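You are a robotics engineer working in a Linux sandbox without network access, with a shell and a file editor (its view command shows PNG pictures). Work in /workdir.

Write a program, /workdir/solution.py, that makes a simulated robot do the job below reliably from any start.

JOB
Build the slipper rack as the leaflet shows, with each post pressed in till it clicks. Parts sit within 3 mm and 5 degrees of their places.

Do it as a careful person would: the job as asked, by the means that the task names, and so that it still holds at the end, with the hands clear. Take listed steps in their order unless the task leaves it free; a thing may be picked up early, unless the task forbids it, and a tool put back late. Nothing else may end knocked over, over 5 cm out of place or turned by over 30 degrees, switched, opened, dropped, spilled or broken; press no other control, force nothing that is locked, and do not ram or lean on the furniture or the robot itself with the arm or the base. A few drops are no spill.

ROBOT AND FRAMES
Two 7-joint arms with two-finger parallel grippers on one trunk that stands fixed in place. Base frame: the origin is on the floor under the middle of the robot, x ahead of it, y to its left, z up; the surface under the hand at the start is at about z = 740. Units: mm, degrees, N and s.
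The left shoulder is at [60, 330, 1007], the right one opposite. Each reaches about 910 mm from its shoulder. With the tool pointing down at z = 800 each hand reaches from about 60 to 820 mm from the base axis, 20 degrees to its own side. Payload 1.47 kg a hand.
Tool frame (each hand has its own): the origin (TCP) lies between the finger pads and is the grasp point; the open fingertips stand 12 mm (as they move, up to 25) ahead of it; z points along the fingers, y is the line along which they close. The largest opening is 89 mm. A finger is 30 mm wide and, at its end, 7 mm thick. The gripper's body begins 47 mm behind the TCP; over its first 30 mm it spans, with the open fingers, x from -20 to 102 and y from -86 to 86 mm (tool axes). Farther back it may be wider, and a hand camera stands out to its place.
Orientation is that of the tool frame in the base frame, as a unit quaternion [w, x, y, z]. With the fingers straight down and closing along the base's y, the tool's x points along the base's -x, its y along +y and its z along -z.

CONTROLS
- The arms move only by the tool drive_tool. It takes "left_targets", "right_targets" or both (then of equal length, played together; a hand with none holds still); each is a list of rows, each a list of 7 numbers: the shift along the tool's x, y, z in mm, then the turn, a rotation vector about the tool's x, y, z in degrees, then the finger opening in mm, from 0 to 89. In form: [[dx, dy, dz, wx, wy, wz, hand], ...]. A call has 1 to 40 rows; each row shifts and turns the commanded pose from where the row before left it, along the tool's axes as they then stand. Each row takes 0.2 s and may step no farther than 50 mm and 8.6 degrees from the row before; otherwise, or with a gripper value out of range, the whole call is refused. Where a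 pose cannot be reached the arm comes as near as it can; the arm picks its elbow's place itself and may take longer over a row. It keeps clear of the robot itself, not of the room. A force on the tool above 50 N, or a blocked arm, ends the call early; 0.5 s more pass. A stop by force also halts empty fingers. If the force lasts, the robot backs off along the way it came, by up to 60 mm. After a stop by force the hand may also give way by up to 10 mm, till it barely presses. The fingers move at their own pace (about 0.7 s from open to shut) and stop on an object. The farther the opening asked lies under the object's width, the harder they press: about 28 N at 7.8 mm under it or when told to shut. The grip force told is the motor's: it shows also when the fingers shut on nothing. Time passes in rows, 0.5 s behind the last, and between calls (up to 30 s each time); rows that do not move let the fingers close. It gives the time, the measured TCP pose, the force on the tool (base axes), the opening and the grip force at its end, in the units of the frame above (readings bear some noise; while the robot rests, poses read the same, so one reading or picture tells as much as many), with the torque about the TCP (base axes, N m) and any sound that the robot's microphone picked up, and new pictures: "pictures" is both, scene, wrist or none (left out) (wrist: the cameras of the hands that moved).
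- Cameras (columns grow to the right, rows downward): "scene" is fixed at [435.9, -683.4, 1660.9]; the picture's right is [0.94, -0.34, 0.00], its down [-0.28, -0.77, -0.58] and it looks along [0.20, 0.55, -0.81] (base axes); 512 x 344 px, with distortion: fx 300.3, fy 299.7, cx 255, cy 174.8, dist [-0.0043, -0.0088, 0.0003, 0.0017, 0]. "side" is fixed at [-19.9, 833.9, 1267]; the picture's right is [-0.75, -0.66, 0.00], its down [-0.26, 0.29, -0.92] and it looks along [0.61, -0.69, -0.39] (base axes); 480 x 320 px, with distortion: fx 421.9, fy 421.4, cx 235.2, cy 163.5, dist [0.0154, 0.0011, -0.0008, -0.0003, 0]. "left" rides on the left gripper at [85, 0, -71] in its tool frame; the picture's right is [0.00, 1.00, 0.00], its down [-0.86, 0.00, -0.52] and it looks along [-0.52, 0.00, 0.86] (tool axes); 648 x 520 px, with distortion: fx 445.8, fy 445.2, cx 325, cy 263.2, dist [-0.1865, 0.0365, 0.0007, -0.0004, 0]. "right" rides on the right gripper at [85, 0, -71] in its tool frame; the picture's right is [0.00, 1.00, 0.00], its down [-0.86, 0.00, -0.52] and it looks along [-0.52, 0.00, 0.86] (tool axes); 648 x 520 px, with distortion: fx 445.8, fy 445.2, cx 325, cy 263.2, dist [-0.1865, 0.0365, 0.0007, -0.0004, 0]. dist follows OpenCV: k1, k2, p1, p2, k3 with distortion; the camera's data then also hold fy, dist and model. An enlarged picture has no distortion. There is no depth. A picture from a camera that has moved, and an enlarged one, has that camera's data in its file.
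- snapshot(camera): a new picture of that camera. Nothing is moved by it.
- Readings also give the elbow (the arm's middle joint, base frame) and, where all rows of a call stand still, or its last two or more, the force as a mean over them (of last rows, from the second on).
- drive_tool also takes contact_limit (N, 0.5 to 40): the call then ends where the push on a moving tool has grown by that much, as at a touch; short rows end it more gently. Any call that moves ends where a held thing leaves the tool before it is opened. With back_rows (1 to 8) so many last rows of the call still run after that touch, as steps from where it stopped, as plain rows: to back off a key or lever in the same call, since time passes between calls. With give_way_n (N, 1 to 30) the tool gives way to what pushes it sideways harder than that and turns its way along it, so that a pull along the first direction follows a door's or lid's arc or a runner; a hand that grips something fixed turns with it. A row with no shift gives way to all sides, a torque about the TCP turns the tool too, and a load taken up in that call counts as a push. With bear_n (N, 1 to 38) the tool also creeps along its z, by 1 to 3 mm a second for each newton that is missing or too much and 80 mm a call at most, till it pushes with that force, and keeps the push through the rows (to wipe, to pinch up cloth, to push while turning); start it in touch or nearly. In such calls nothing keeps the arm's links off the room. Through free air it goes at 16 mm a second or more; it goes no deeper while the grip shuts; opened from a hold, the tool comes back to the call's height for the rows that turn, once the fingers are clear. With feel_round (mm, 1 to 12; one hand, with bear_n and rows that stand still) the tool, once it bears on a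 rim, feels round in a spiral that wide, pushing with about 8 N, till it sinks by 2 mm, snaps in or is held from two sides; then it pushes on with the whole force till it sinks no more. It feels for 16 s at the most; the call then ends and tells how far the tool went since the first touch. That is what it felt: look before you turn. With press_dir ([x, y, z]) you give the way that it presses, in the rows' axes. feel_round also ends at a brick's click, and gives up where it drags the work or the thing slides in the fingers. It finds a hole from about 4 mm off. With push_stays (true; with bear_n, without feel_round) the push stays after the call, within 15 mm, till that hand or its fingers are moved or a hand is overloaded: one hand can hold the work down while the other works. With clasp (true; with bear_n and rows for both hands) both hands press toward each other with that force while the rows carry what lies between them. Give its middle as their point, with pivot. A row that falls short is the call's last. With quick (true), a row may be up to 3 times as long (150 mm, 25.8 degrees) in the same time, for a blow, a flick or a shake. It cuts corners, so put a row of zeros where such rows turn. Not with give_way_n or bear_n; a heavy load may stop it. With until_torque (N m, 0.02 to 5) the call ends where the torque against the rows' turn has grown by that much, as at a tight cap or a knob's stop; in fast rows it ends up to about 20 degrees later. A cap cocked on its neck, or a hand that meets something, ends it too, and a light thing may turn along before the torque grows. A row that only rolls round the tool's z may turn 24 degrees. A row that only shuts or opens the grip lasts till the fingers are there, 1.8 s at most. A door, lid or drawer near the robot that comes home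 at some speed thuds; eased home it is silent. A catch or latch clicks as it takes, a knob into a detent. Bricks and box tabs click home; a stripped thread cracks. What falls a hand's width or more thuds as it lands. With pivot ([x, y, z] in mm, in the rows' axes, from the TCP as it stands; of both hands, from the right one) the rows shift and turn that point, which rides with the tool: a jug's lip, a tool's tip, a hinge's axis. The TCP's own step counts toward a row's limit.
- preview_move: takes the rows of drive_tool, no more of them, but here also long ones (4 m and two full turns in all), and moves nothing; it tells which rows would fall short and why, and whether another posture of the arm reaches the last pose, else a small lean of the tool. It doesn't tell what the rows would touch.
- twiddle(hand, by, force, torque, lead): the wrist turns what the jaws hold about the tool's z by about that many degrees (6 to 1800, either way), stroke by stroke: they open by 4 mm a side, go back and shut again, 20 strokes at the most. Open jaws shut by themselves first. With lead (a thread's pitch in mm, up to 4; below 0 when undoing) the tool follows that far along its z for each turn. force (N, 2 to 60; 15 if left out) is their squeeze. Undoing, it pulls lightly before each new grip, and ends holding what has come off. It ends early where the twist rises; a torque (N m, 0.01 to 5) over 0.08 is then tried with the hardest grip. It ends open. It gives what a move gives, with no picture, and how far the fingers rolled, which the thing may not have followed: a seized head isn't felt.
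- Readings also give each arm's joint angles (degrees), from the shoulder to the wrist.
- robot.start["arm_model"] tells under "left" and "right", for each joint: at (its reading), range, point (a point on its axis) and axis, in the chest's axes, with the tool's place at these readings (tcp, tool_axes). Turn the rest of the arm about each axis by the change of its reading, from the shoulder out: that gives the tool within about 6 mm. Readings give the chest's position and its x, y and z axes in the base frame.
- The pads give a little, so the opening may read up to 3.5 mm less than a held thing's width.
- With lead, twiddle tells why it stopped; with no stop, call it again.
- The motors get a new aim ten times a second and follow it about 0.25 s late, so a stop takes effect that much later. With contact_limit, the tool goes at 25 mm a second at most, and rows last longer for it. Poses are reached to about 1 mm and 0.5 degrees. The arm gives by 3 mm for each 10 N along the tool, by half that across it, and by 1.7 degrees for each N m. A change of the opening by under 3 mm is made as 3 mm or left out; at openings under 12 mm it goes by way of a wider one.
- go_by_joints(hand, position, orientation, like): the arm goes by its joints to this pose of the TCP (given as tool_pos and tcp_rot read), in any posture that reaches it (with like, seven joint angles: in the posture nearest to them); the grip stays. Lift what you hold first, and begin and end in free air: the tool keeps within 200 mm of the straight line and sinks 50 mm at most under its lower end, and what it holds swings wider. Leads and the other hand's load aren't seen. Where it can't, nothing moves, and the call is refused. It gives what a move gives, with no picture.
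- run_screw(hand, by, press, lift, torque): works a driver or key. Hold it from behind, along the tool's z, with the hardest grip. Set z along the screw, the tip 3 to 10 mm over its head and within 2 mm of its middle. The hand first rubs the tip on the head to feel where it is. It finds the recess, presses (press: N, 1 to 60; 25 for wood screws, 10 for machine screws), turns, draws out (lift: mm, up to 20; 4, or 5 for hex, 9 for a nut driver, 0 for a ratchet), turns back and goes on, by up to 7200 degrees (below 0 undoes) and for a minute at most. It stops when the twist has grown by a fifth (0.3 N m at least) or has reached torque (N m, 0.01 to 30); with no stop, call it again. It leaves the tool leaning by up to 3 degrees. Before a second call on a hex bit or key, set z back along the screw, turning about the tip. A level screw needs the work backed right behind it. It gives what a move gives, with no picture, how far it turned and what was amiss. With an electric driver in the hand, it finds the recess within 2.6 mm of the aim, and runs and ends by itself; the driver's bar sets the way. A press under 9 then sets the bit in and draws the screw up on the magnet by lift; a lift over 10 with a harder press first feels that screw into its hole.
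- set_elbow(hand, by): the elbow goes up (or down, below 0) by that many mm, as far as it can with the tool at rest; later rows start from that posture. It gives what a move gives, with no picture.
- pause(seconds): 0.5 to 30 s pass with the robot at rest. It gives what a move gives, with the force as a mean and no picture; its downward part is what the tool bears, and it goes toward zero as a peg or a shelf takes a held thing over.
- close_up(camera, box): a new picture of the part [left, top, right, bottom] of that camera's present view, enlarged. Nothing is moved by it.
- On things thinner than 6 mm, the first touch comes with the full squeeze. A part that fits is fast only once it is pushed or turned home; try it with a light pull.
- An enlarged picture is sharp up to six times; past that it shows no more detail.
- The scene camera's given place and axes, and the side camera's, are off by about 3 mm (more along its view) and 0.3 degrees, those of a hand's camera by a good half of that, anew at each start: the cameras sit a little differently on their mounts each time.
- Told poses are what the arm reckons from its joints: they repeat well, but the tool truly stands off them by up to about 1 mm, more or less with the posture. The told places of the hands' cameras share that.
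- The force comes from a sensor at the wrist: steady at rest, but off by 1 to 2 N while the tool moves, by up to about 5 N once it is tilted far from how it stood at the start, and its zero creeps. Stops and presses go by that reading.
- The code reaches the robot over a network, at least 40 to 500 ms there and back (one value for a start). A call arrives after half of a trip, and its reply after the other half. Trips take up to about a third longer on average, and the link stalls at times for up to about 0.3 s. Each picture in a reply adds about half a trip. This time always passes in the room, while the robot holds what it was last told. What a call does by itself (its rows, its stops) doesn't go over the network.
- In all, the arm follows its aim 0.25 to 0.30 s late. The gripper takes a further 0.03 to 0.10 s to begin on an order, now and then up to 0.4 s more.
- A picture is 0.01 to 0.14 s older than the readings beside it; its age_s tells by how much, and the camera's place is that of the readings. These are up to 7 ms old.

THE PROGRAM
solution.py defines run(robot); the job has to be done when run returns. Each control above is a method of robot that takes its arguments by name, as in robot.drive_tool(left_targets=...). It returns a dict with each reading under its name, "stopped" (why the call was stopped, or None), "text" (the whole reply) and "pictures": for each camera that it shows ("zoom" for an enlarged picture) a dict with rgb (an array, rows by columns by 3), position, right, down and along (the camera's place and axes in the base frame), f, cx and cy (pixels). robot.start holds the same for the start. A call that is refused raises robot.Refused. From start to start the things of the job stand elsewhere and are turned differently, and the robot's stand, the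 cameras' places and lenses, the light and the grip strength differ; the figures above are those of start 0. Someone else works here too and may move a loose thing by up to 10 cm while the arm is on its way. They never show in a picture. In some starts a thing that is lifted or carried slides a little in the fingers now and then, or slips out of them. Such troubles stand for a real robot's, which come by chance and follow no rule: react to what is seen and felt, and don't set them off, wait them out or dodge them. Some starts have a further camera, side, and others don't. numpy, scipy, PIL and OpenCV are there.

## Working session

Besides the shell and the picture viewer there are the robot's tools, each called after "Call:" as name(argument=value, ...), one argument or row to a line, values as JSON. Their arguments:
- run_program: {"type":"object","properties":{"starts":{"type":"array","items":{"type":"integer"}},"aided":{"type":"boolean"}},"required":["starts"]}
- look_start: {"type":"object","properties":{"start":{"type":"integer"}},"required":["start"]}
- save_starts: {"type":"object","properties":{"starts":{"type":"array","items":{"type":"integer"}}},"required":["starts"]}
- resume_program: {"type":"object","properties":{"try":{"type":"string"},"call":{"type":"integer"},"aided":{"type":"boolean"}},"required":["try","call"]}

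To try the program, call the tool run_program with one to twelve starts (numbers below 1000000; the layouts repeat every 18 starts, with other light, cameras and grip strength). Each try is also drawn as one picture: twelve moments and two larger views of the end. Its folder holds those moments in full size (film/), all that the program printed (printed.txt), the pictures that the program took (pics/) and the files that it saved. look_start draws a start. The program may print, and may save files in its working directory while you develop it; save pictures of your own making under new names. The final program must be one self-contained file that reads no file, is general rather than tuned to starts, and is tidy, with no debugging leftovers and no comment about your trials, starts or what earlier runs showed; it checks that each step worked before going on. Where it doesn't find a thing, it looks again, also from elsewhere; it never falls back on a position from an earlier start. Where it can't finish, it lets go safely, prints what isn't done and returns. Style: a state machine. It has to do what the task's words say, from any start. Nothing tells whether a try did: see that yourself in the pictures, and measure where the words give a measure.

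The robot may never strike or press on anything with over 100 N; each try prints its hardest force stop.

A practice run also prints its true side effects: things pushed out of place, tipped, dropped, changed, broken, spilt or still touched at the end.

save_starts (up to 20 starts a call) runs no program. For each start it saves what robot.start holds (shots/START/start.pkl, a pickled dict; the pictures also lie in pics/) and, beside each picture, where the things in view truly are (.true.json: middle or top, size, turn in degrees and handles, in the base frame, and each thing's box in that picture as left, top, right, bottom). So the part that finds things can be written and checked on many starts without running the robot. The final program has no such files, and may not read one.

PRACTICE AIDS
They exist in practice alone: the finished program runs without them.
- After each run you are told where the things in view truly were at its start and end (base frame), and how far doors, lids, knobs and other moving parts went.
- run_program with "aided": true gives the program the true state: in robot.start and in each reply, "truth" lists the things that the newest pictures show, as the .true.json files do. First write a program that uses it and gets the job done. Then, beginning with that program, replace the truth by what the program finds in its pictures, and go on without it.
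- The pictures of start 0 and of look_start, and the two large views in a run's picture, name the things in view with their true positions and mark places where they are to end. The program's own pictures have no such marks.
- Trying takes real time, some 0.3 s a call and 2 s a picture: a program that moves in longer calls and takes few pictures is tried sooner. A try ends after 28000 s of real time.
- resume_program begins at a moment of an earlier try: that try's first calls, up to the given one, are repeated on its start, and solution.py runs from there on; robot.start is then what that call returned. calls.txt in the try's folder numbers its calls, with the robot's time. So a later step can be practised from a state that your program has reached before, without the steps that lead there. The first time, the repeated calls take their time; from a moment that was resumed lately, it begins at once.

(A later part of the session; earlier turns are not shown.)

View /workdir/v/a.png

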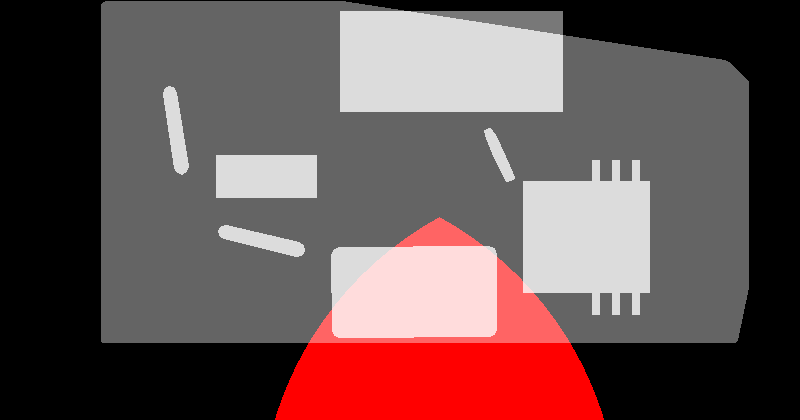

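```bash
cd /workdir && ls && ls src dev && wc -l src/*.py solution.py
```

```text
build.py
dev
mont.py
pics
resume.py
runs
shots
solution.py
src
src_020
src_025
src_033
src_034
src_038
src_041
src_044
src_048
start0
summ.py
v
dev:
_resume.py
crop.py
devlog.py
drop.py
e9.py
ed.py
ev.sh
ev2.py
lay.py
lib0.py
lib1.py
mk.py
off.py
pm.py
rv.py
slips.py
sol.py
st.py
step2d.py
sv.py
t1.py
t10.py
t11.py
t12.py
t13.py
t14.py
t15.py
t16.py
t17.py
t18.py
t19.py
t2.py
t20.py
t21.py
t22.py
t23.py
t24.py
t25.py
t26.py
t27.py
t28.py
t3.py
t4.py
t5.py
t6.py
t7.py
t8.py
t9.py
tip2d.py
tools.py
vw.py
x1.py
x2.py
x3.py
x4.py

src:
a_geometry.py
b_parts.py
c_vision.py
d_finding.py
e_arm.py
f_planning.py
g_builder.py
   231 src/a_geometry.py
   137 src/b_parts.py
   296 src/c_vision.py
   267 src/d_finding.py
   263 src/e_arm.py
   313 src/f_planning.py
   682 src/g_builder.py
  2302 solution.py
  4491 total
```

```bash
cd /workdir && cat src/d_finding.py
```

```text
# ---------------------------------------------------------------------------------------------
# Finding things on the table
# ---------------------------------------------------------------------------------------------

CELL = 2.0
MAP_X, MAP_Y = np.arange(260, 1100, CELL), np.arange(-720, 880, CELL)
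MAP_CORNER = np.array([MAP_X[0], MAP_Y[0]])
FLAT = (6, 6, 0, 0, 0, 3)       # spreads for a thing that rests on the table
NOTCHED = 0.1                   # the least notch contrast of a side piece that stands


def disc(radius):
    size = 2 * int(radius / CELL) + 1
    return cv2.getStructuringElement(cv2.MORPH_ELLIPSE, (size, size))


def opened(mask, radius):
    return cv2.morphologyEx(mask.astype(np.uint8), cv2.MORPH_OPEN, disc(radius)) > 0


def largest_patch(mask):
    count, labels, stats, _ = cv2.connectedComponentsWithStats(mask.astype(np.uint8))
    if count < 2:
        return np.zeros(mask.shape, bool)
    return labels == 1 + np.argmax(stats[1:, cv2.CC_STAT_AREA])


def cells_of(points):
    return (points[..., 1::-1] - MAP_CORNER[::-1]) / CELL


def footprint(bodies, margin):
    mask = np.zeros((len(MAP_X), len(MAP_Y)), np.uint8)
    for body in bodies:
        cv2.fillConvexPoly(mask, cv2.convexHull(cells_of(body.skin()).round().astype(np.int32)), 1)
    return cv2.dilate(mask, disc(margin)) > 0


def overlaps(body, other, margin):
    """Whether two bodies come so near each other, as seen from above."""
    return (footprint([body], margin) & footprint([other], 0)).any()


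def room_in(mask):
    """For each cell, how far the mask reaches around it."""
    return cv2.distanceTransform(mask.astype(np.uint8), cv2.DIST_L2, 5) * CELL


class TopView:
    """Views laid onto a level plane at some height over the table, as if seen from straight above."""

    def __init__(self, views, height):
        points = grid(MAP_X, MAP_Y, [TABLE_Z + height])
        total, weights = np.zeros((len(points), 3), np.float32), np.zeros(len(points), np.float32)
        for view in views:
            pixels = view.project(points)
            steepness = unit(view.camera.p - points)[:, 2]
            weight = (view.shows(pixels) * steepness ** 30).astype(np.float32)
            total += sample(view.image, pixels) * weight[:, None]
            weights += weight
        size = (len(MAP_X), len(MAP_Y))
        self.seen = (weights > 1e-12).reshape(size)
        self.image = (total / np.maximum(weights, 1e-12)[:, None]).reshape(*size, 3)

    def coloured(self, colour):
        return self.seen & has_colour(self.image, colour)

    def bare(self):
        """Where the table top itself shows."""
        image = np.log(cv2.blur(self.image, (3, 3)) + 1e-3)
        tint = length(image[..., [0, 2]] - image[..., 1:2])
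        even = cv2.morphologyEx(image[..., 1], cv2.MORPH_GRADIENT, disc(4)) < 0.12
        return largest_patch(opened((tint < 0.09) & (image[..., 1] > -0.4) & even, 6))

    def table(self):
        """The table top, with what stands on it."""
        bare, hull = self.bare().astype(np.uint8), np.zeros(self.seen.shape, np.uint8)
        if bare.any():
            cv2.fillConvexPoly(hull, cv2.convexHull(cv2.findNonZero(bare)), 1)
        hull = cv2.dilate(hull, disc(6)) > 0
        return hull & self.short_of_edge(hull, 180) & self.short_of_edge(hull, 90)

    def short_of_edge(self, hull, heading):
        """The cells short of the first long, straight edge towards a heading; the floor may look like the table."""
        image = np.log(cv2.blur(self.image, (3, 3)) + 0.05)
        step = length(cv2.morphologyEx(image, cv2.MORPH_GRADIENT, disc(2))) > 0.06
        cells = (cv2.dilate(hull.astype(np.uint8), disc(14)) > 0) & (room_in(self.seen) > 8)
        if not (hull.any() and cells.any()):
            return hull
        points = grid(MAP_X, MAP_Y, [0]).reshape(*hull.shape, 3)
        points -= points[hull].mean(0)
        edges = []
        for slant in np.arange(-6, 6.1, 0.5):
            lines = np.maximum(0, points[cells] @ direction(heading + slant) / CELL).astype(int)
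            stepped, counts = np.bincount(lines, step[cells]), np.bincount(lines)
            shares = stepped / np.maximum(counts, 200)
            edges += [(line * CELL, shares[line], slant) for line in np.flatnonzero(shares > 0.8) if line * CELL > 150]
        if not edges:
            return hull
        first = min(edges)[0]
        distance, _, slant = max((edge for edge in edges if edge[0] < first + 10), key=lambda edge: edge[1])
        return points @ direction(heading + slant) < distance

    def matches(self, body, colour, within, count, least):
        """Turned and shifted copies of a body at the origin that cover its colour best, the best first."""
        solids = [solid for solid in body.shape.solids if solid.colour == colour]
        skin = body.pose @ np.vstack([solid.skin(9.0) for solid in solids])
        half = int(length(skin[:, :2]).max() / CELL) + 8
        steps = np.arange(-half, half + 1) * CELL
        points = body.pose.inverse() @ grid(steps, steps, [skin[:, 2].mean()])
        distance = np.min([solid.distance(points) for solid in solids], axis=0).reshape(len(steps), -1)
        inside, ring = distance < 0, (distance > 5) & (distance < 13)
        template = (inside / inside.sum() - ring / ring.sum()).astype(np.float32)
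        mask = (self.coloured(colour) & within).astype(np.float32)
        yaws = np.arange(0, 180, 3.0)
        scores = np.array([cv2.filter2D(mask, -1, cv2.warpAffine(
            template, cv2.getRotationMatrix2D((half, half), yaw, 1), template.shape), borderType=cv2.BORDER_CONSTANT)
            for yaw in yaws])
        best, found = scores.max(0), []
        while len(found) < count and best.max() > least:
            row, column = np.unravel_index(best.argmax(), best.shape)
            place = level((MAP_X[row], MAP_Y[column], 0), yaws[scores[:, row, column].argmax()])
            found.append(body.moved(place))
            best[footprint(found[-1:], 14)] = 0
        return found


def notch_marks(views, pose, across):
    """How much a side piece's notches stand out from its top, along a line so far from its middle."""
    steps = []
    for view, notch in itertools.product(views, NOTCHES):
        pixels = view.project(pose @ grid(notch + np.array([-12, -3, 0, 3, 12]), [across], [BAR_HEIGHT]))
        if view.shows(pixels).all():
            colours = np.log(sample(view.image, pixels) + 0.05)
            steps.append(min(length(colours[1:4] - (colours[0] + colours[4]) / 2).mean(), 0.5))
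    return np.mean(steps or 0.0)


def notch_contrast(views, pose):
    """How much more a side piece's notches show on its +y side than on the other; near 0 where it has fallen over."""
    return notch_marks(views, pose, 6.2) - notch_marks(views, pose, -6.2)


def facing_right_way(views, pose):
    return pose if notch_contrast(views, pose) > 0 else pose @ level((0, 0, 0), 180)


def by_its_end(view, rod):
    """A rod's pose, shifted along the rod to where its shine ends at the end that is nearer to the camera."""
    side = np.sign((rod.inverse() @ view.camera.p)[0])
    steps, angles = np.arange(-20, 20.1, 0.25), np.radians(np.arange(-50, 51, 10))
    points = np.array([[(side * (ROD_HALF - 0.8 + step), ROD_RADIUS * np.sin(angle), ROD_RADIUS * np.cos(angle))
                        for angle in angles] for step in steps])
    shine = sample(view.channel("steel"), view.project(rod @ points)).mean(1)
    drop = shine[:-6] - shine[6:]
    if drop.max() < 0.06:
        raise Trouble("the rod's end is not to be seen")
    return rod @ Pose((side * steps[3:-3][drop.argmax()], 0, 0))


def by_its_cap(view, post):
    """A held post's pose, shifted along the post to where its cap's rim stands out all round, in light or shade."""
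    slides, ring = np.arange(-6, 26, 0.5), direction(np.arange(3, 360, 6))
    middles = np.outer(POST_LENGTH - slides, Z)[:, None]
    inner, outer = (np.log(0.05 + sample(view.image, view.project(post @ (middles + radius * ring))))
                    for radius in (CAP_RADIUS - 0.4, CAP_RADIUS + 0.3))
    contrast = np.log(0.01 + np.minimum(np.abs(inner - outer).max(-1), 0.4)).mean(1)
    return post @ Pose(-slides[np.argmax(contrast - 0.014 * np.abs(slides))] * Z)


def best_views(views, point):
    """The view that looks most steeply onto a point, as a list."""
    showing = [view for view in views if view.shows(view.project(point + grid([-40, 40], [-40, 40], [0]))).all()]
    return sorted(showing or views, key=lambda view: -unit(view.camera.p - point)[2])[:1]


def find(views, top, shape, colour, within, count, least):
    """Up to so many bodies of a shape that stand on the table."""
    found = top.matches(Body(shape, level((0, 0, TABLE_Z))), colour, within, count, least)
    for body in found:
        near = best_views(views, body.pose.p)
        body.pose = Fit(near, [body], [colour], body.pose, FLAT, reach=8).pose
        if shape in SIDE_PIECES:
            body.pose = facing_right_way(near, body.pose)
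    return found


def find_lying(top, shape, within, count):
    """Up to so many parts that may lie any way, roughly where they show in a top view."""
    looks, colour = LOOKS[shape]
    found = top.matches(Body(looks, ways_to_lie(shape)[0].shifted(TABLE_Z * Z)), colour, within, count, 0.2)
    return [Body(shape, body.pose) for body in found]


def find_standing(views, known, within, seats):
    """The posts that stand upright, in one of the seats or on the table."""
    top = TopView([view.without(known) for view in views], POST_LENGTH)
    posts = [*seats, *top.matches(Body(POST, Pose(TABLE_Z * Z)), "cap", within & ~footprint(seats, 8), 3, 0.5)]
    return [post for post in posts
            if (footprint([post], 0) & within).any() and presence(views, post, "cap", known) > 0.8]


def measure_standing(views, post, others):
    """The pose of an upright post, from two views of its cap."""
    fit = Fit(views, [post], ["cap"], post.pose, (6, 6, 10, 0, 0, 0), others, 16)
    if not fit.good(0.6):
        raise Trouble("the post is not where it was")
    return fit.pose


def measure_lying(views, part, others):
    """The pose of a part that lies any way and at any height, from two views."""
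    shape, (looks, colour) = part.shape, LOOKS[part.shape]
    colours, within = looks.colours, footprint([part], 70)
    blanked = [view.without(others) for view in views]

    def agreement(height):
        return np.all([within, *(TopView([view], height).coloured(colour) for view in blanked)], axis=0).sum()

    height = max(range(10, int(views[0].camera.p[2] - TABLE_Z) - 200, 12), key=agreement)
    found = find_lying(TopView(blanked, height), shape, within, 1)
    if not found:
        raise Trouble(f"the {shape.name} is not where it was")
    spot = found[0].pose @ ways_to_lie(shape)[0].inverse()

    def settle(way):
        def fitted(lift, spreads):
            pose = spot.shifted(lift * Z) @ way
            fit = Fit(views, [Body(looks, pose)], colours, Pose(pose @ middle_of(shape), spot.R), spreads, others)
            return fit, fit.motion @ pose

        free = fitted(max(0, height - (way @ middle_of(shape))[2] - 10), (6, 6, 8, 0, 6, 3))
        resting = fitted(0, (6, 6, 0.2, 0, 0, 3)) if shape in SIDE_PIECES else free
        return resting if resting[0].share > 0.88 * free[0].share else free

    fits = [settle(way) for way in ways_to_lie(shape)]
    fit, pose = max(fits, key=lambda result: overlap(blanked, Body(looks, result[1]), colours))
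    if not fit.good(0.4):
        raise Trouble(f"it is not clear how the {shape.name} lies")
    if shape in SIDE_PIECES and abs(pose.R[2, 2]) > 0.7:
        (_, standing), (_, upside_down) = fits[:2]
        return facing_right_way(views, standing) if notch_marks(views, standing, 0) > NOTCHED else upside_down
    return pose.shifted(-SHINE_LIFT * Z) if colour == "steel" else pose


def is_taken(view, body, table):
    """Whether a view shows some part where a body is to stand."""
    top = TopView([view], 14)
    parts = np.any([top.coloured(colour) for colour in ("teal", "pink", "black")], axis=0)
    return (opened(parts, 4) & footprint([body], 10) & (room_in(table) > 14)).sum() * CELL ** 2 > 60


def find_leaflet(views, table, known):
    """Steps around the leaflet, the large thing on the table that is no part of the kit and leans away."""
    strange = table & ~footprint(known, 20)
    tops = [TopView([view], 0) for view in views]
    strange &= np.any([top.seen for top in tops], axis=0) & ~np.any([top.bare() for top in tops], axis=0)
    patch = np.argwhere(largest_patch(opened(strange, 30))) * CELL + MAP_CORNER
    if len(patch) * CELL ** 2 < 8000:
        return []
    foot, steps = patch[:, 0].min(), []
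    for step in range(4):
        ys = patch[patch[:, 0] < foot + 30 * step + 60, 1]
        steps.append(Box((foot + 30 * step, foot + 200), (ys.min(), ys.max()), (68 * step, 68 * (step + 1))))
    return [Body(Shape("leaflet", steps), Pose(TABLE_Z * Z))]
```

```bash
cd /workdir && cat src/g_builder.py | sed -n 1,360p
```

```text
# ---------------------------------------------------------------------------------------------
# The job, as a state machine: each state is a method that returns the next one
# ---------------------------------------------------------------------------------------------

SURVEY_EYES = {"right": [(610, -420, 1260), (610, -140, 1260)],
               "left": [(580, 170, 1260), (570, 530, 1260), (800, 420, 1200)]}
SURVEY_SHIFTS = [(0, 0, 0), (-70, 90, 0), (60, -90, -20)]
RACK_COLOURS = ["black", "teal", "pink", "cap"]
HOVER = 12.0            # of a part over its seat
PRESS_FORCES = (16, 26, 32, 38, 38, 38)     # on a post, one after the other until it clicks
MOST_TRIES = 4          # at seating a part, before it is put back
MOST_TROUBLES = 16      # since the last part was built in
MOST_TAKEN_BACK = 9     # parts taken out of the rack again, to get at a stray


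class Builder:
    def __init__(self, robot):
        self.left, self.right = Arm(robot, "left"), Arm(robot, "right")
        self.table = None
        self.base = None
        self.site = None        # where the base is to stand
        self.fixtures = []
        self.loose = []
        self.strays = []        # loose parts that may lie any way
        self.doubted = []       # where strays seemed to be, but did not show on a closer look
        self.built = {}         # the part in each filled place
        self.unpressed = []     # parts that are in their places, but not known to be home
        self.move = None
        self.failed_grasps = []
        self.calibrated = False
        self.unsure = False     # whether the table has to be looked over again
        self.troubles = 0
        self.taken_back = 0

    def run(self, state):
        while state:
            try:
                state = state()
            except Trouble as trouble:
                state = self.recover(trouble)

    # What is where

    def rack(self):
        return [self.base, *self.built.values()] if self.base else []

    def bodies(self, without=None):
        return [body for body in (*self.fixtures, *self.loose, *self.rack()) if body is not without]

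    def others(self):
        return self.bodies(self.move.part)

    def ready(self, *shapes):
        return [part for part in self.loose if part.shape in shapes and part not in self.strays]

    def wanted(self, shape):
        return sum(place.shape is shape and place not in self.built for place in PLACES)

    def missing(self, shape):
        return max(0, self.wanted(shape) - sum(part.shape is shape for part in self.loose))

    def next_places(self):
        """The free places of the first step that is not done."""
        return first_of([place for place in step if place not in self.built] for step in STEPS) or []

    def is_due(self, part):
        """A post has to wait for its step, since it can be set upright only on its way into the rack."""
        return part.shape is not POST or any(place.shape is POST for place in self.next_places())

    def slots(self, shape):
        fixture, slots = (self.fixtures[0], HOLDER_SLOTS) if shape is POST else (self.fixtures[1], CRADLE_SLOTS)
        return [fixture.pose @ Pose(slot) for slot in slots]

    def free_slots(self, shape):
        return [slot for slot in self.slots(shape)
                if all(length(part.pose.p - slot.p) > 25 for part in self.ready(shape))]

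    def arm_for(self, shape):
        return self.right if shape is ROD else self.left

    def partner(self, arm):
        return self.right if arm is self.left else self.left

    def shift_rack(self, motion):
        for body in self.rack():
            body.pose = motion @ body.pose

    def use(self, arm):
        """Gets the other arm out of the way."""
        self.partner(arm).park(self.bodies())
        return arm

    def go_on(self):
        if self.unsure:
            return self.survey
        if self.move and self.move.part in self.unpressed:
            return self.press
        if self.strays:
            return self.tidy
        return self.choose if self.built else self.arrange

    def once_more(self, state):
        """Goes to a state that makes up for a mishap, unless there have been too many."""
        self.troubles += 1
        return state if self.troubles <= MOST_TROUBLES else self.give_up

    # States that prepare the work

    def survey(self):
        """Looks over the whole table, from other spots after each trouble, and finds the kit."""
        shift = SURVEY_SHIFTS[self.troubles % len(SURVEY_SHIFTS)]
        views = []
        for arm in (self.right, self.left):
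            self.use(arm).park(self.bodies())
            views += [arm.look_from(eye_at(np.add(eye, shift)), self.bodies(), OPEN) for eye in SURVEY_EYES[arm.side]]
        self.take_stock(views)
        missing = [shape.name for shape in TOPS if self.missing(shape)]
        if missing and self.troubles < len(SURVEY_SHIFTS):
            raise Trouble(f"a {missing[0]} is not to be seen")
        self.unsure = False
        return self.go_on

    def take_stock(self, views):
        top = TopView(views, 18)
        if not self.built:
            self.table = TopView(views, 0).table()
        self.take_stock_of_rack(views, top)
        if not self.built:
            holders = find(views, top, HOLDER, "wood", self.table, 1, 0.4)
            rows = find(views, top, ROD_ROW, "steel", self.table, 1, 0.5)
            if not (holders and rows):
                raise Trouble("the posts and rods are not to be seen")
            self.fixtures = [holders[0], Body(CRADLE, rows[0].pose)]
        posts, rods = ([Body(shape, slot) for slot in self.slots(shape)] for shape in (POST, ROD))
        disturbed = self.loose and self.troubles
        untouched = [part for part in self.ready(*TOPS) if not (self.move and part is self.move.part)]
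        self.loose = [post for post in posts if presence(views, post, "cap", self.rack()) > 0.95]
        self.loose += [rod for rod in rods if presence(views, Body(ROD_SHINE, rod.pose), "steel", self.rack()) > 0.5]
        blanked = [view.without([*self.rack(), *self.loose]) for view in views]
        top = TopView(blanked, 18)
        for shape in SIDE_PIECES:
            self.loose += find(blanked, top, shape, shape.name, self.table, self.wanted(shape), 0.5)
        if not self.built:
            self.fixtures += find_leaflet(views, self.table, self.bodies())
        shifted = [part for part in self.loose if part.shape is not POST and not any(
            other.shape is part.shape and length(other.pose.p - part.pose.p) < 6 for other in untouched)]
        self.strays = shifted if disturbed else []
        for shape in filter(self.missing, TOPS):
            found = self.look_for(shape, views, self.doubted[-3:]) or self.look_for(shape, views, [])
            self.loose += found
            self.strays += found

    def look_for(self, shape, views, doubted):
        """The missing parts of a kind, roughly where they show."""
        known = [body for body in self.bodies() if body.shape not in (HOLDER, CRADLE)]
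        within, count, found = self.table & ~footprint(doubted, 15), self.missing(shape), []
        if shape is POST:
            seats = [place.moved(self.base.pose.shifted(3 * Z)) for place in self.next_places() if place.shape is POST]
            found = find_standing(views, known, within, seats)[:count]
        top = TopView([view.without([*known, *found]) for view in views], 18)
        return found + find_lying(top, shape, within, count - len(found))

    def take_stock_of_rack(self, views, top):
        found = [base.pose for base in find(views, top, BASE, "black", self.table, 1, 0.3 if self.built else 0.6)]
        if not self.built and found:
            self.base = Body(BASE, found[0])
            return
        if self.built:
            last = self.base.pose
            for pose in (last, *(level(pose.p, last.yaw + wrap(pose.yaw - last.yaw, 180)) for pose in found)):
                rack = [body.moved(pose @ last.inverse()) for body in self.rack()]
                fit = Fit(best_views(views, pose.p), rack, RACK_COLOURS, pose, FLAT)
                if fit.good(0.45):
                    self.shift_rack(fit.pose @ last.inverse())
                    return
        raise Trouble("the base is not to be seen")

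    def arrange(self):
        """Clears a site that both arms reach, and takes the base there."""
        if self.site is None:
            movable = [piece for piece in self.ready(*SIDE_PIECES) if can_take(self.left, piece, self.bodies())]
            fixed = [body for body in self.bodies(self.base) if body not in movable]
            self.site = choose_site(self.left, self.right, self.table, self.base, fixed, movable)
        base = Body(BASE, self.site)
        rack = [base, *(place.moved(self.site) for place in PLACES)]
        for piece in self.ready(*SIDE_PIECES):
            in_the_way = overlaps(piece, base, 14)
            if in_the_way or can_take(self.left, piece, [piece]) and not can_take(self.left, piece, [piece, *rack]):
                self.move = self.plan_aside(piece)
                if self.move:
                    return self.locate
                if in_the_way:
                    self.site = None
                    raise Trouble(f"a {piece.shape.name} is in the base's way")
        off = self.site.inverse() @ self.base.pose
        if length(off.p) > 14 or abs(wrap(off.yaw, 180)) > 5:
            goals = [alike(BASE, self.site)]
            for arm in (self.left, self.right):
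                self.move = plan_move(arm, self.base, grasps(self.base), goals, self.bodies(self.base))
                if self.move:
                    return self.locate
            self.site = None
            raise Trouble("the base cannot be taken to its site")
        return self.choose if self.calibrated else self.calibrate

    def spare_poses(self, part, arm):
        """Lists of poses in which an arm may lay a part aside as it lies, the best list first."""
        if arm is not self.arm_for(part.shape):
            half = ROD_HALF if part.shape is ROD else HALF_WIDTH
            spots = shared_spots((self.left, self.right), half, self.table, self.bodies())
        elif part.shape is ROD:
            return [alike(ROD, slot) for slot in self.free_slots(ROD)]
        else:
            site = self.base.pose if self.built else self.site or self.base.pose
            spots = spare_spots(arm, self.table, self.bodies(part), site)
        ways = [lying(part.shape, turn(90 * Y if part.shape is POST else roll_of(part) * X))]
        if part.shape is POST and not has_fallen(part):
            ways = alike(POST, lying(POST, turn(30 * Y)))
        return [[spot @ level((0, 0, 0), yaw) @ way for yaw in (0, 180) for way in ways] for spot in spots]

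    def plan_aside(self, part, arm=None, suits=None):
        """The move that lays a part aside, with the usual grasp if it can."""
        arm, choices = arm or self.arm_for(part.shape), [odd_grasps(part, self.failed_grasps)]
        if part not in self.strays:
            choices.insert(0, grasps(part))
        goals = self.spare_poses(part, arm)
        return first_of(plan_move(arm, part, options, goals, self.bodies(part), suits) for options in choices)

    def plan_into_rack(self, part):
        for place in self.next_places():
            move = plan_move(self.arm_for(part.shape), part, grasps(part, part.shape not in SIDE_PIECES),
                             [alike(part.shape, self.base.pose @ place.pose)], self.bodies(part))
            if move:
                move.place, move.goal = place, self.base.pose.inverse() @ move.goal
                return move
        return None

    def calibrate(self):
        """Works out how the hands' cameras sit, from views of the base from all round."""
        middle = self.base.pose.p
        for arm in (self.left, self.right):
            self.use(arm)
            outward = arm.outward(middle)
            poses = [Pose(middle + 70 * direction(outward + twist) + height * Z, hand_frame(outward + twist))
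                     for twist, height in ((-100, 250), (0, 170), (100, 250))]
            poses += [eye_at(middle + height * Z, outward) for height in (300, 480)]
            views = [arm.look_from(pose, self.bodies(), OPEN) for pose in poses]
            calibration, share = calibrate(views, self.base.pose)
            if share < 0.6:
                raise Trouble("the base is not where it was")
            arm.calibration = calibration
        self.calibrated = True
        return self.survey

    def choose(self):
        """Picks the next place to fill, in the leaflet's order, and the part and the grasp for it."""
        if not self.next_places():
            return self.inspect
        shape = self.next_places()[0].shape
        parts = sorted(self.ready(shape), key=self.urgency)
        self.move = first_of(map(self.plan_into_rack, parts))
        if self.move:
            return self.find_rack
        if shape in SIDE_PIECES:
            self.move = first_of(self.plan_aside(part, arm) for arm in (self.left, self.right) for part in parts)
        return self.once_more(self.locate) if self.move else self.drag

    def urgency(self, part):
        """Lowest for the parts that would hinder the next steps most."""
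        hindered = [piece.pose.p for piece in self.loose if piece.shape is TEAL and part.shape is POST]
        return min([length(part.pose.p - self.base.pose.p) - 100, *(length(part.pose.p - p) for p in hindered)])

    # States that move one part

    def find_rack(self):
        """Measures the rack, which pressing shifts, with the hand turned as it will bring the part."""
        move, arm = self.move, self.use(self.move.arm)
        hand = self.base.pose @ move.goal @ move.hold.inverse()
        top = skins(self.rack())[:, 2].max()
        eye = backed_off(Pose(self.base.pose.p + (top - TABLE_Z) / 2 * Z, hand.R), 260)
        view = arm.look_from(eye.shifted(max(0, top + 130 - eye.p[2]) * Z), self.bodies(), open_for(move.part.shape))
        self.fit_rack(view, self.base.pose, (6, 6, 0, 0, 0, 2))
        return self.locate

    def fit_rack(self, view, frame, spreads, blockers=()):
        fit = Fit([view], self.rack(), RACK_COLOURS, frame, spreads, blockers, 14)
        if not (fit.good(0.4, 25) if blockers else fit.good(0.5)):
            raise Trouble("the rack is not where it was")
        self.shift_rack(fit.motion)

    def locate(self):
        """Measures the part from just above, with the hand turned as it will take it."""
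        move, part = self.move, self.move.part
        arm = self.use(move.arm)
        grasp = part.pose @ move.grasp
        if part.shape is ROD:
            eye = self.over_rod_end(grasp, part.pose)
        elif part.shape is BASE:
            eye = grasp @ Pose((70, 0, -250))
        else:
            eye = backed_off(grasp, 55 if part.shape is POST else 75)
        view = arm.look_from(eye, self.bodies(), open_for(part.shape))
        colours = {POST: ["wood", "cap"], ROD: ["steel"], BASE: ["black"], TEAL: ["teal"], PINK: ["pink"]}[part.shape]
        spreads = {POST: (3, 3, 0, 0, 0, 0.3), ROD: (0, 3, 0, 0, 0, 0.1)}.get(part.shape, FLAT)
        group = [self.fixtures[0], *self.ready(POST)] if part.shape is POST else [part]
        looks = [Body(ROD_SHINE, part.pose)] if part.shape is ROD else group
        fit = Fit([view], looks, colours, part.pose, spreads, [body for body in self.bodies() if body not in group], 22)
        if not fit.good(0.4 if part.shape is POST else 0.5, 25):
            raise Trouble(f"the {part.shape.name} is not where it was")
        for body in group:
            body.pose = fit.motion @ body.pose
        if part.shape is ROD:
            part.pose = by_its_end(view, part.pose)
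        if part.shape in SIDE_PIECES:
            contrast = notch_contrast([view], part.pose)
            if min(abs(contrast), notch_marks([view], part.pose, 0)) < NOTCHED or not fit.good(0.6):
                raise Trouble(f"the {part.shape.name} does not stand upright")
            if contrast < 0:
                part.pose = part.pose @ level((0, 0, 0), 180)
                return self.once_more(self.go_on)
        move.home = part.pose
        return self.grasp

    @staticmethod
    def over_rod_end(hand, rod):
        """The hand shifted to where its camera has a rod's nearer end in view."""
        end = rod.p - ROD_HALF * rod.R[:, 0] * np.sign(rod.R[:, 0] @ hand.R[:, 0])
        return Pose(end - hand.R @ (25, 0, 85), hand.R)

    def grasp(self):
        move, arm, part = self.move, self.use(self.move.arm), self.move.part
        grasp, held = part.pose @ move.grasp, Body(part.shape, move.hold)
        arm.travel(backed_off(grasp, 50), self.bodies(), open_to_take(part))
        if arm.winding > MOST_WINDING:
            arm.travel(backed_off(grasp, 50), self.bodies())
        if arm.feel(grasp, 8, 4.0) or length(arm.pose.p - grasp.p) < 3:
            arm.set_grip(SHUT)
        if arm.grip != SHUT or abs(arm.opening - width_of(held)) > (7.5 if part in self.strays else 3.5):
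            self.failed_grasps.append(grasp.p)
            arm.set_grip(open_to_take(part))
            arm.slide(backed_off(arm.pose, 50))
            raise Trouble(f"the fingers did not get hold of the {part.shape.name}")
        arm.held = held
        arm.slide(*map(arm.pose.shifted, (move.pull * Z, move.pull, move.pull + 40 * Z)), step=8.0)
        if has_fallen(part) and self.is_due(part) and arm is self.left:
            if can_hand_over(held) and abs(arm.opening - width_of(held)) < 1.5:
                return self.turn_over
        return self.align if move.place else self.set_down

    def set_down(self):
        """Stands the held part on the table, or back in its holder."""
        move, arm, part = self.move, self.move.arm, self.move.part
        goal = move.goal @ arm.held.pose.inverse()
        if part.shape not in (POST, ROD) and part not in self.strays:
            half = part.shape.skin[:, 0].max()
            view = arm.look_from(goal.shifted(goal.R @ (half - 75, 55, 0) + (half + 60) * Z), self.others())
            view = view.without([arm.held.moved(view.tool)], 25).without(self.others(), 8)
            if is_taken(view, Body(part.shape, move.goal), self.table):
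                raise Trouble(f"something lies where the {part.shape.name} is to stand")
        arm.travel(goal.shifted(55 * Z), self.others())
```

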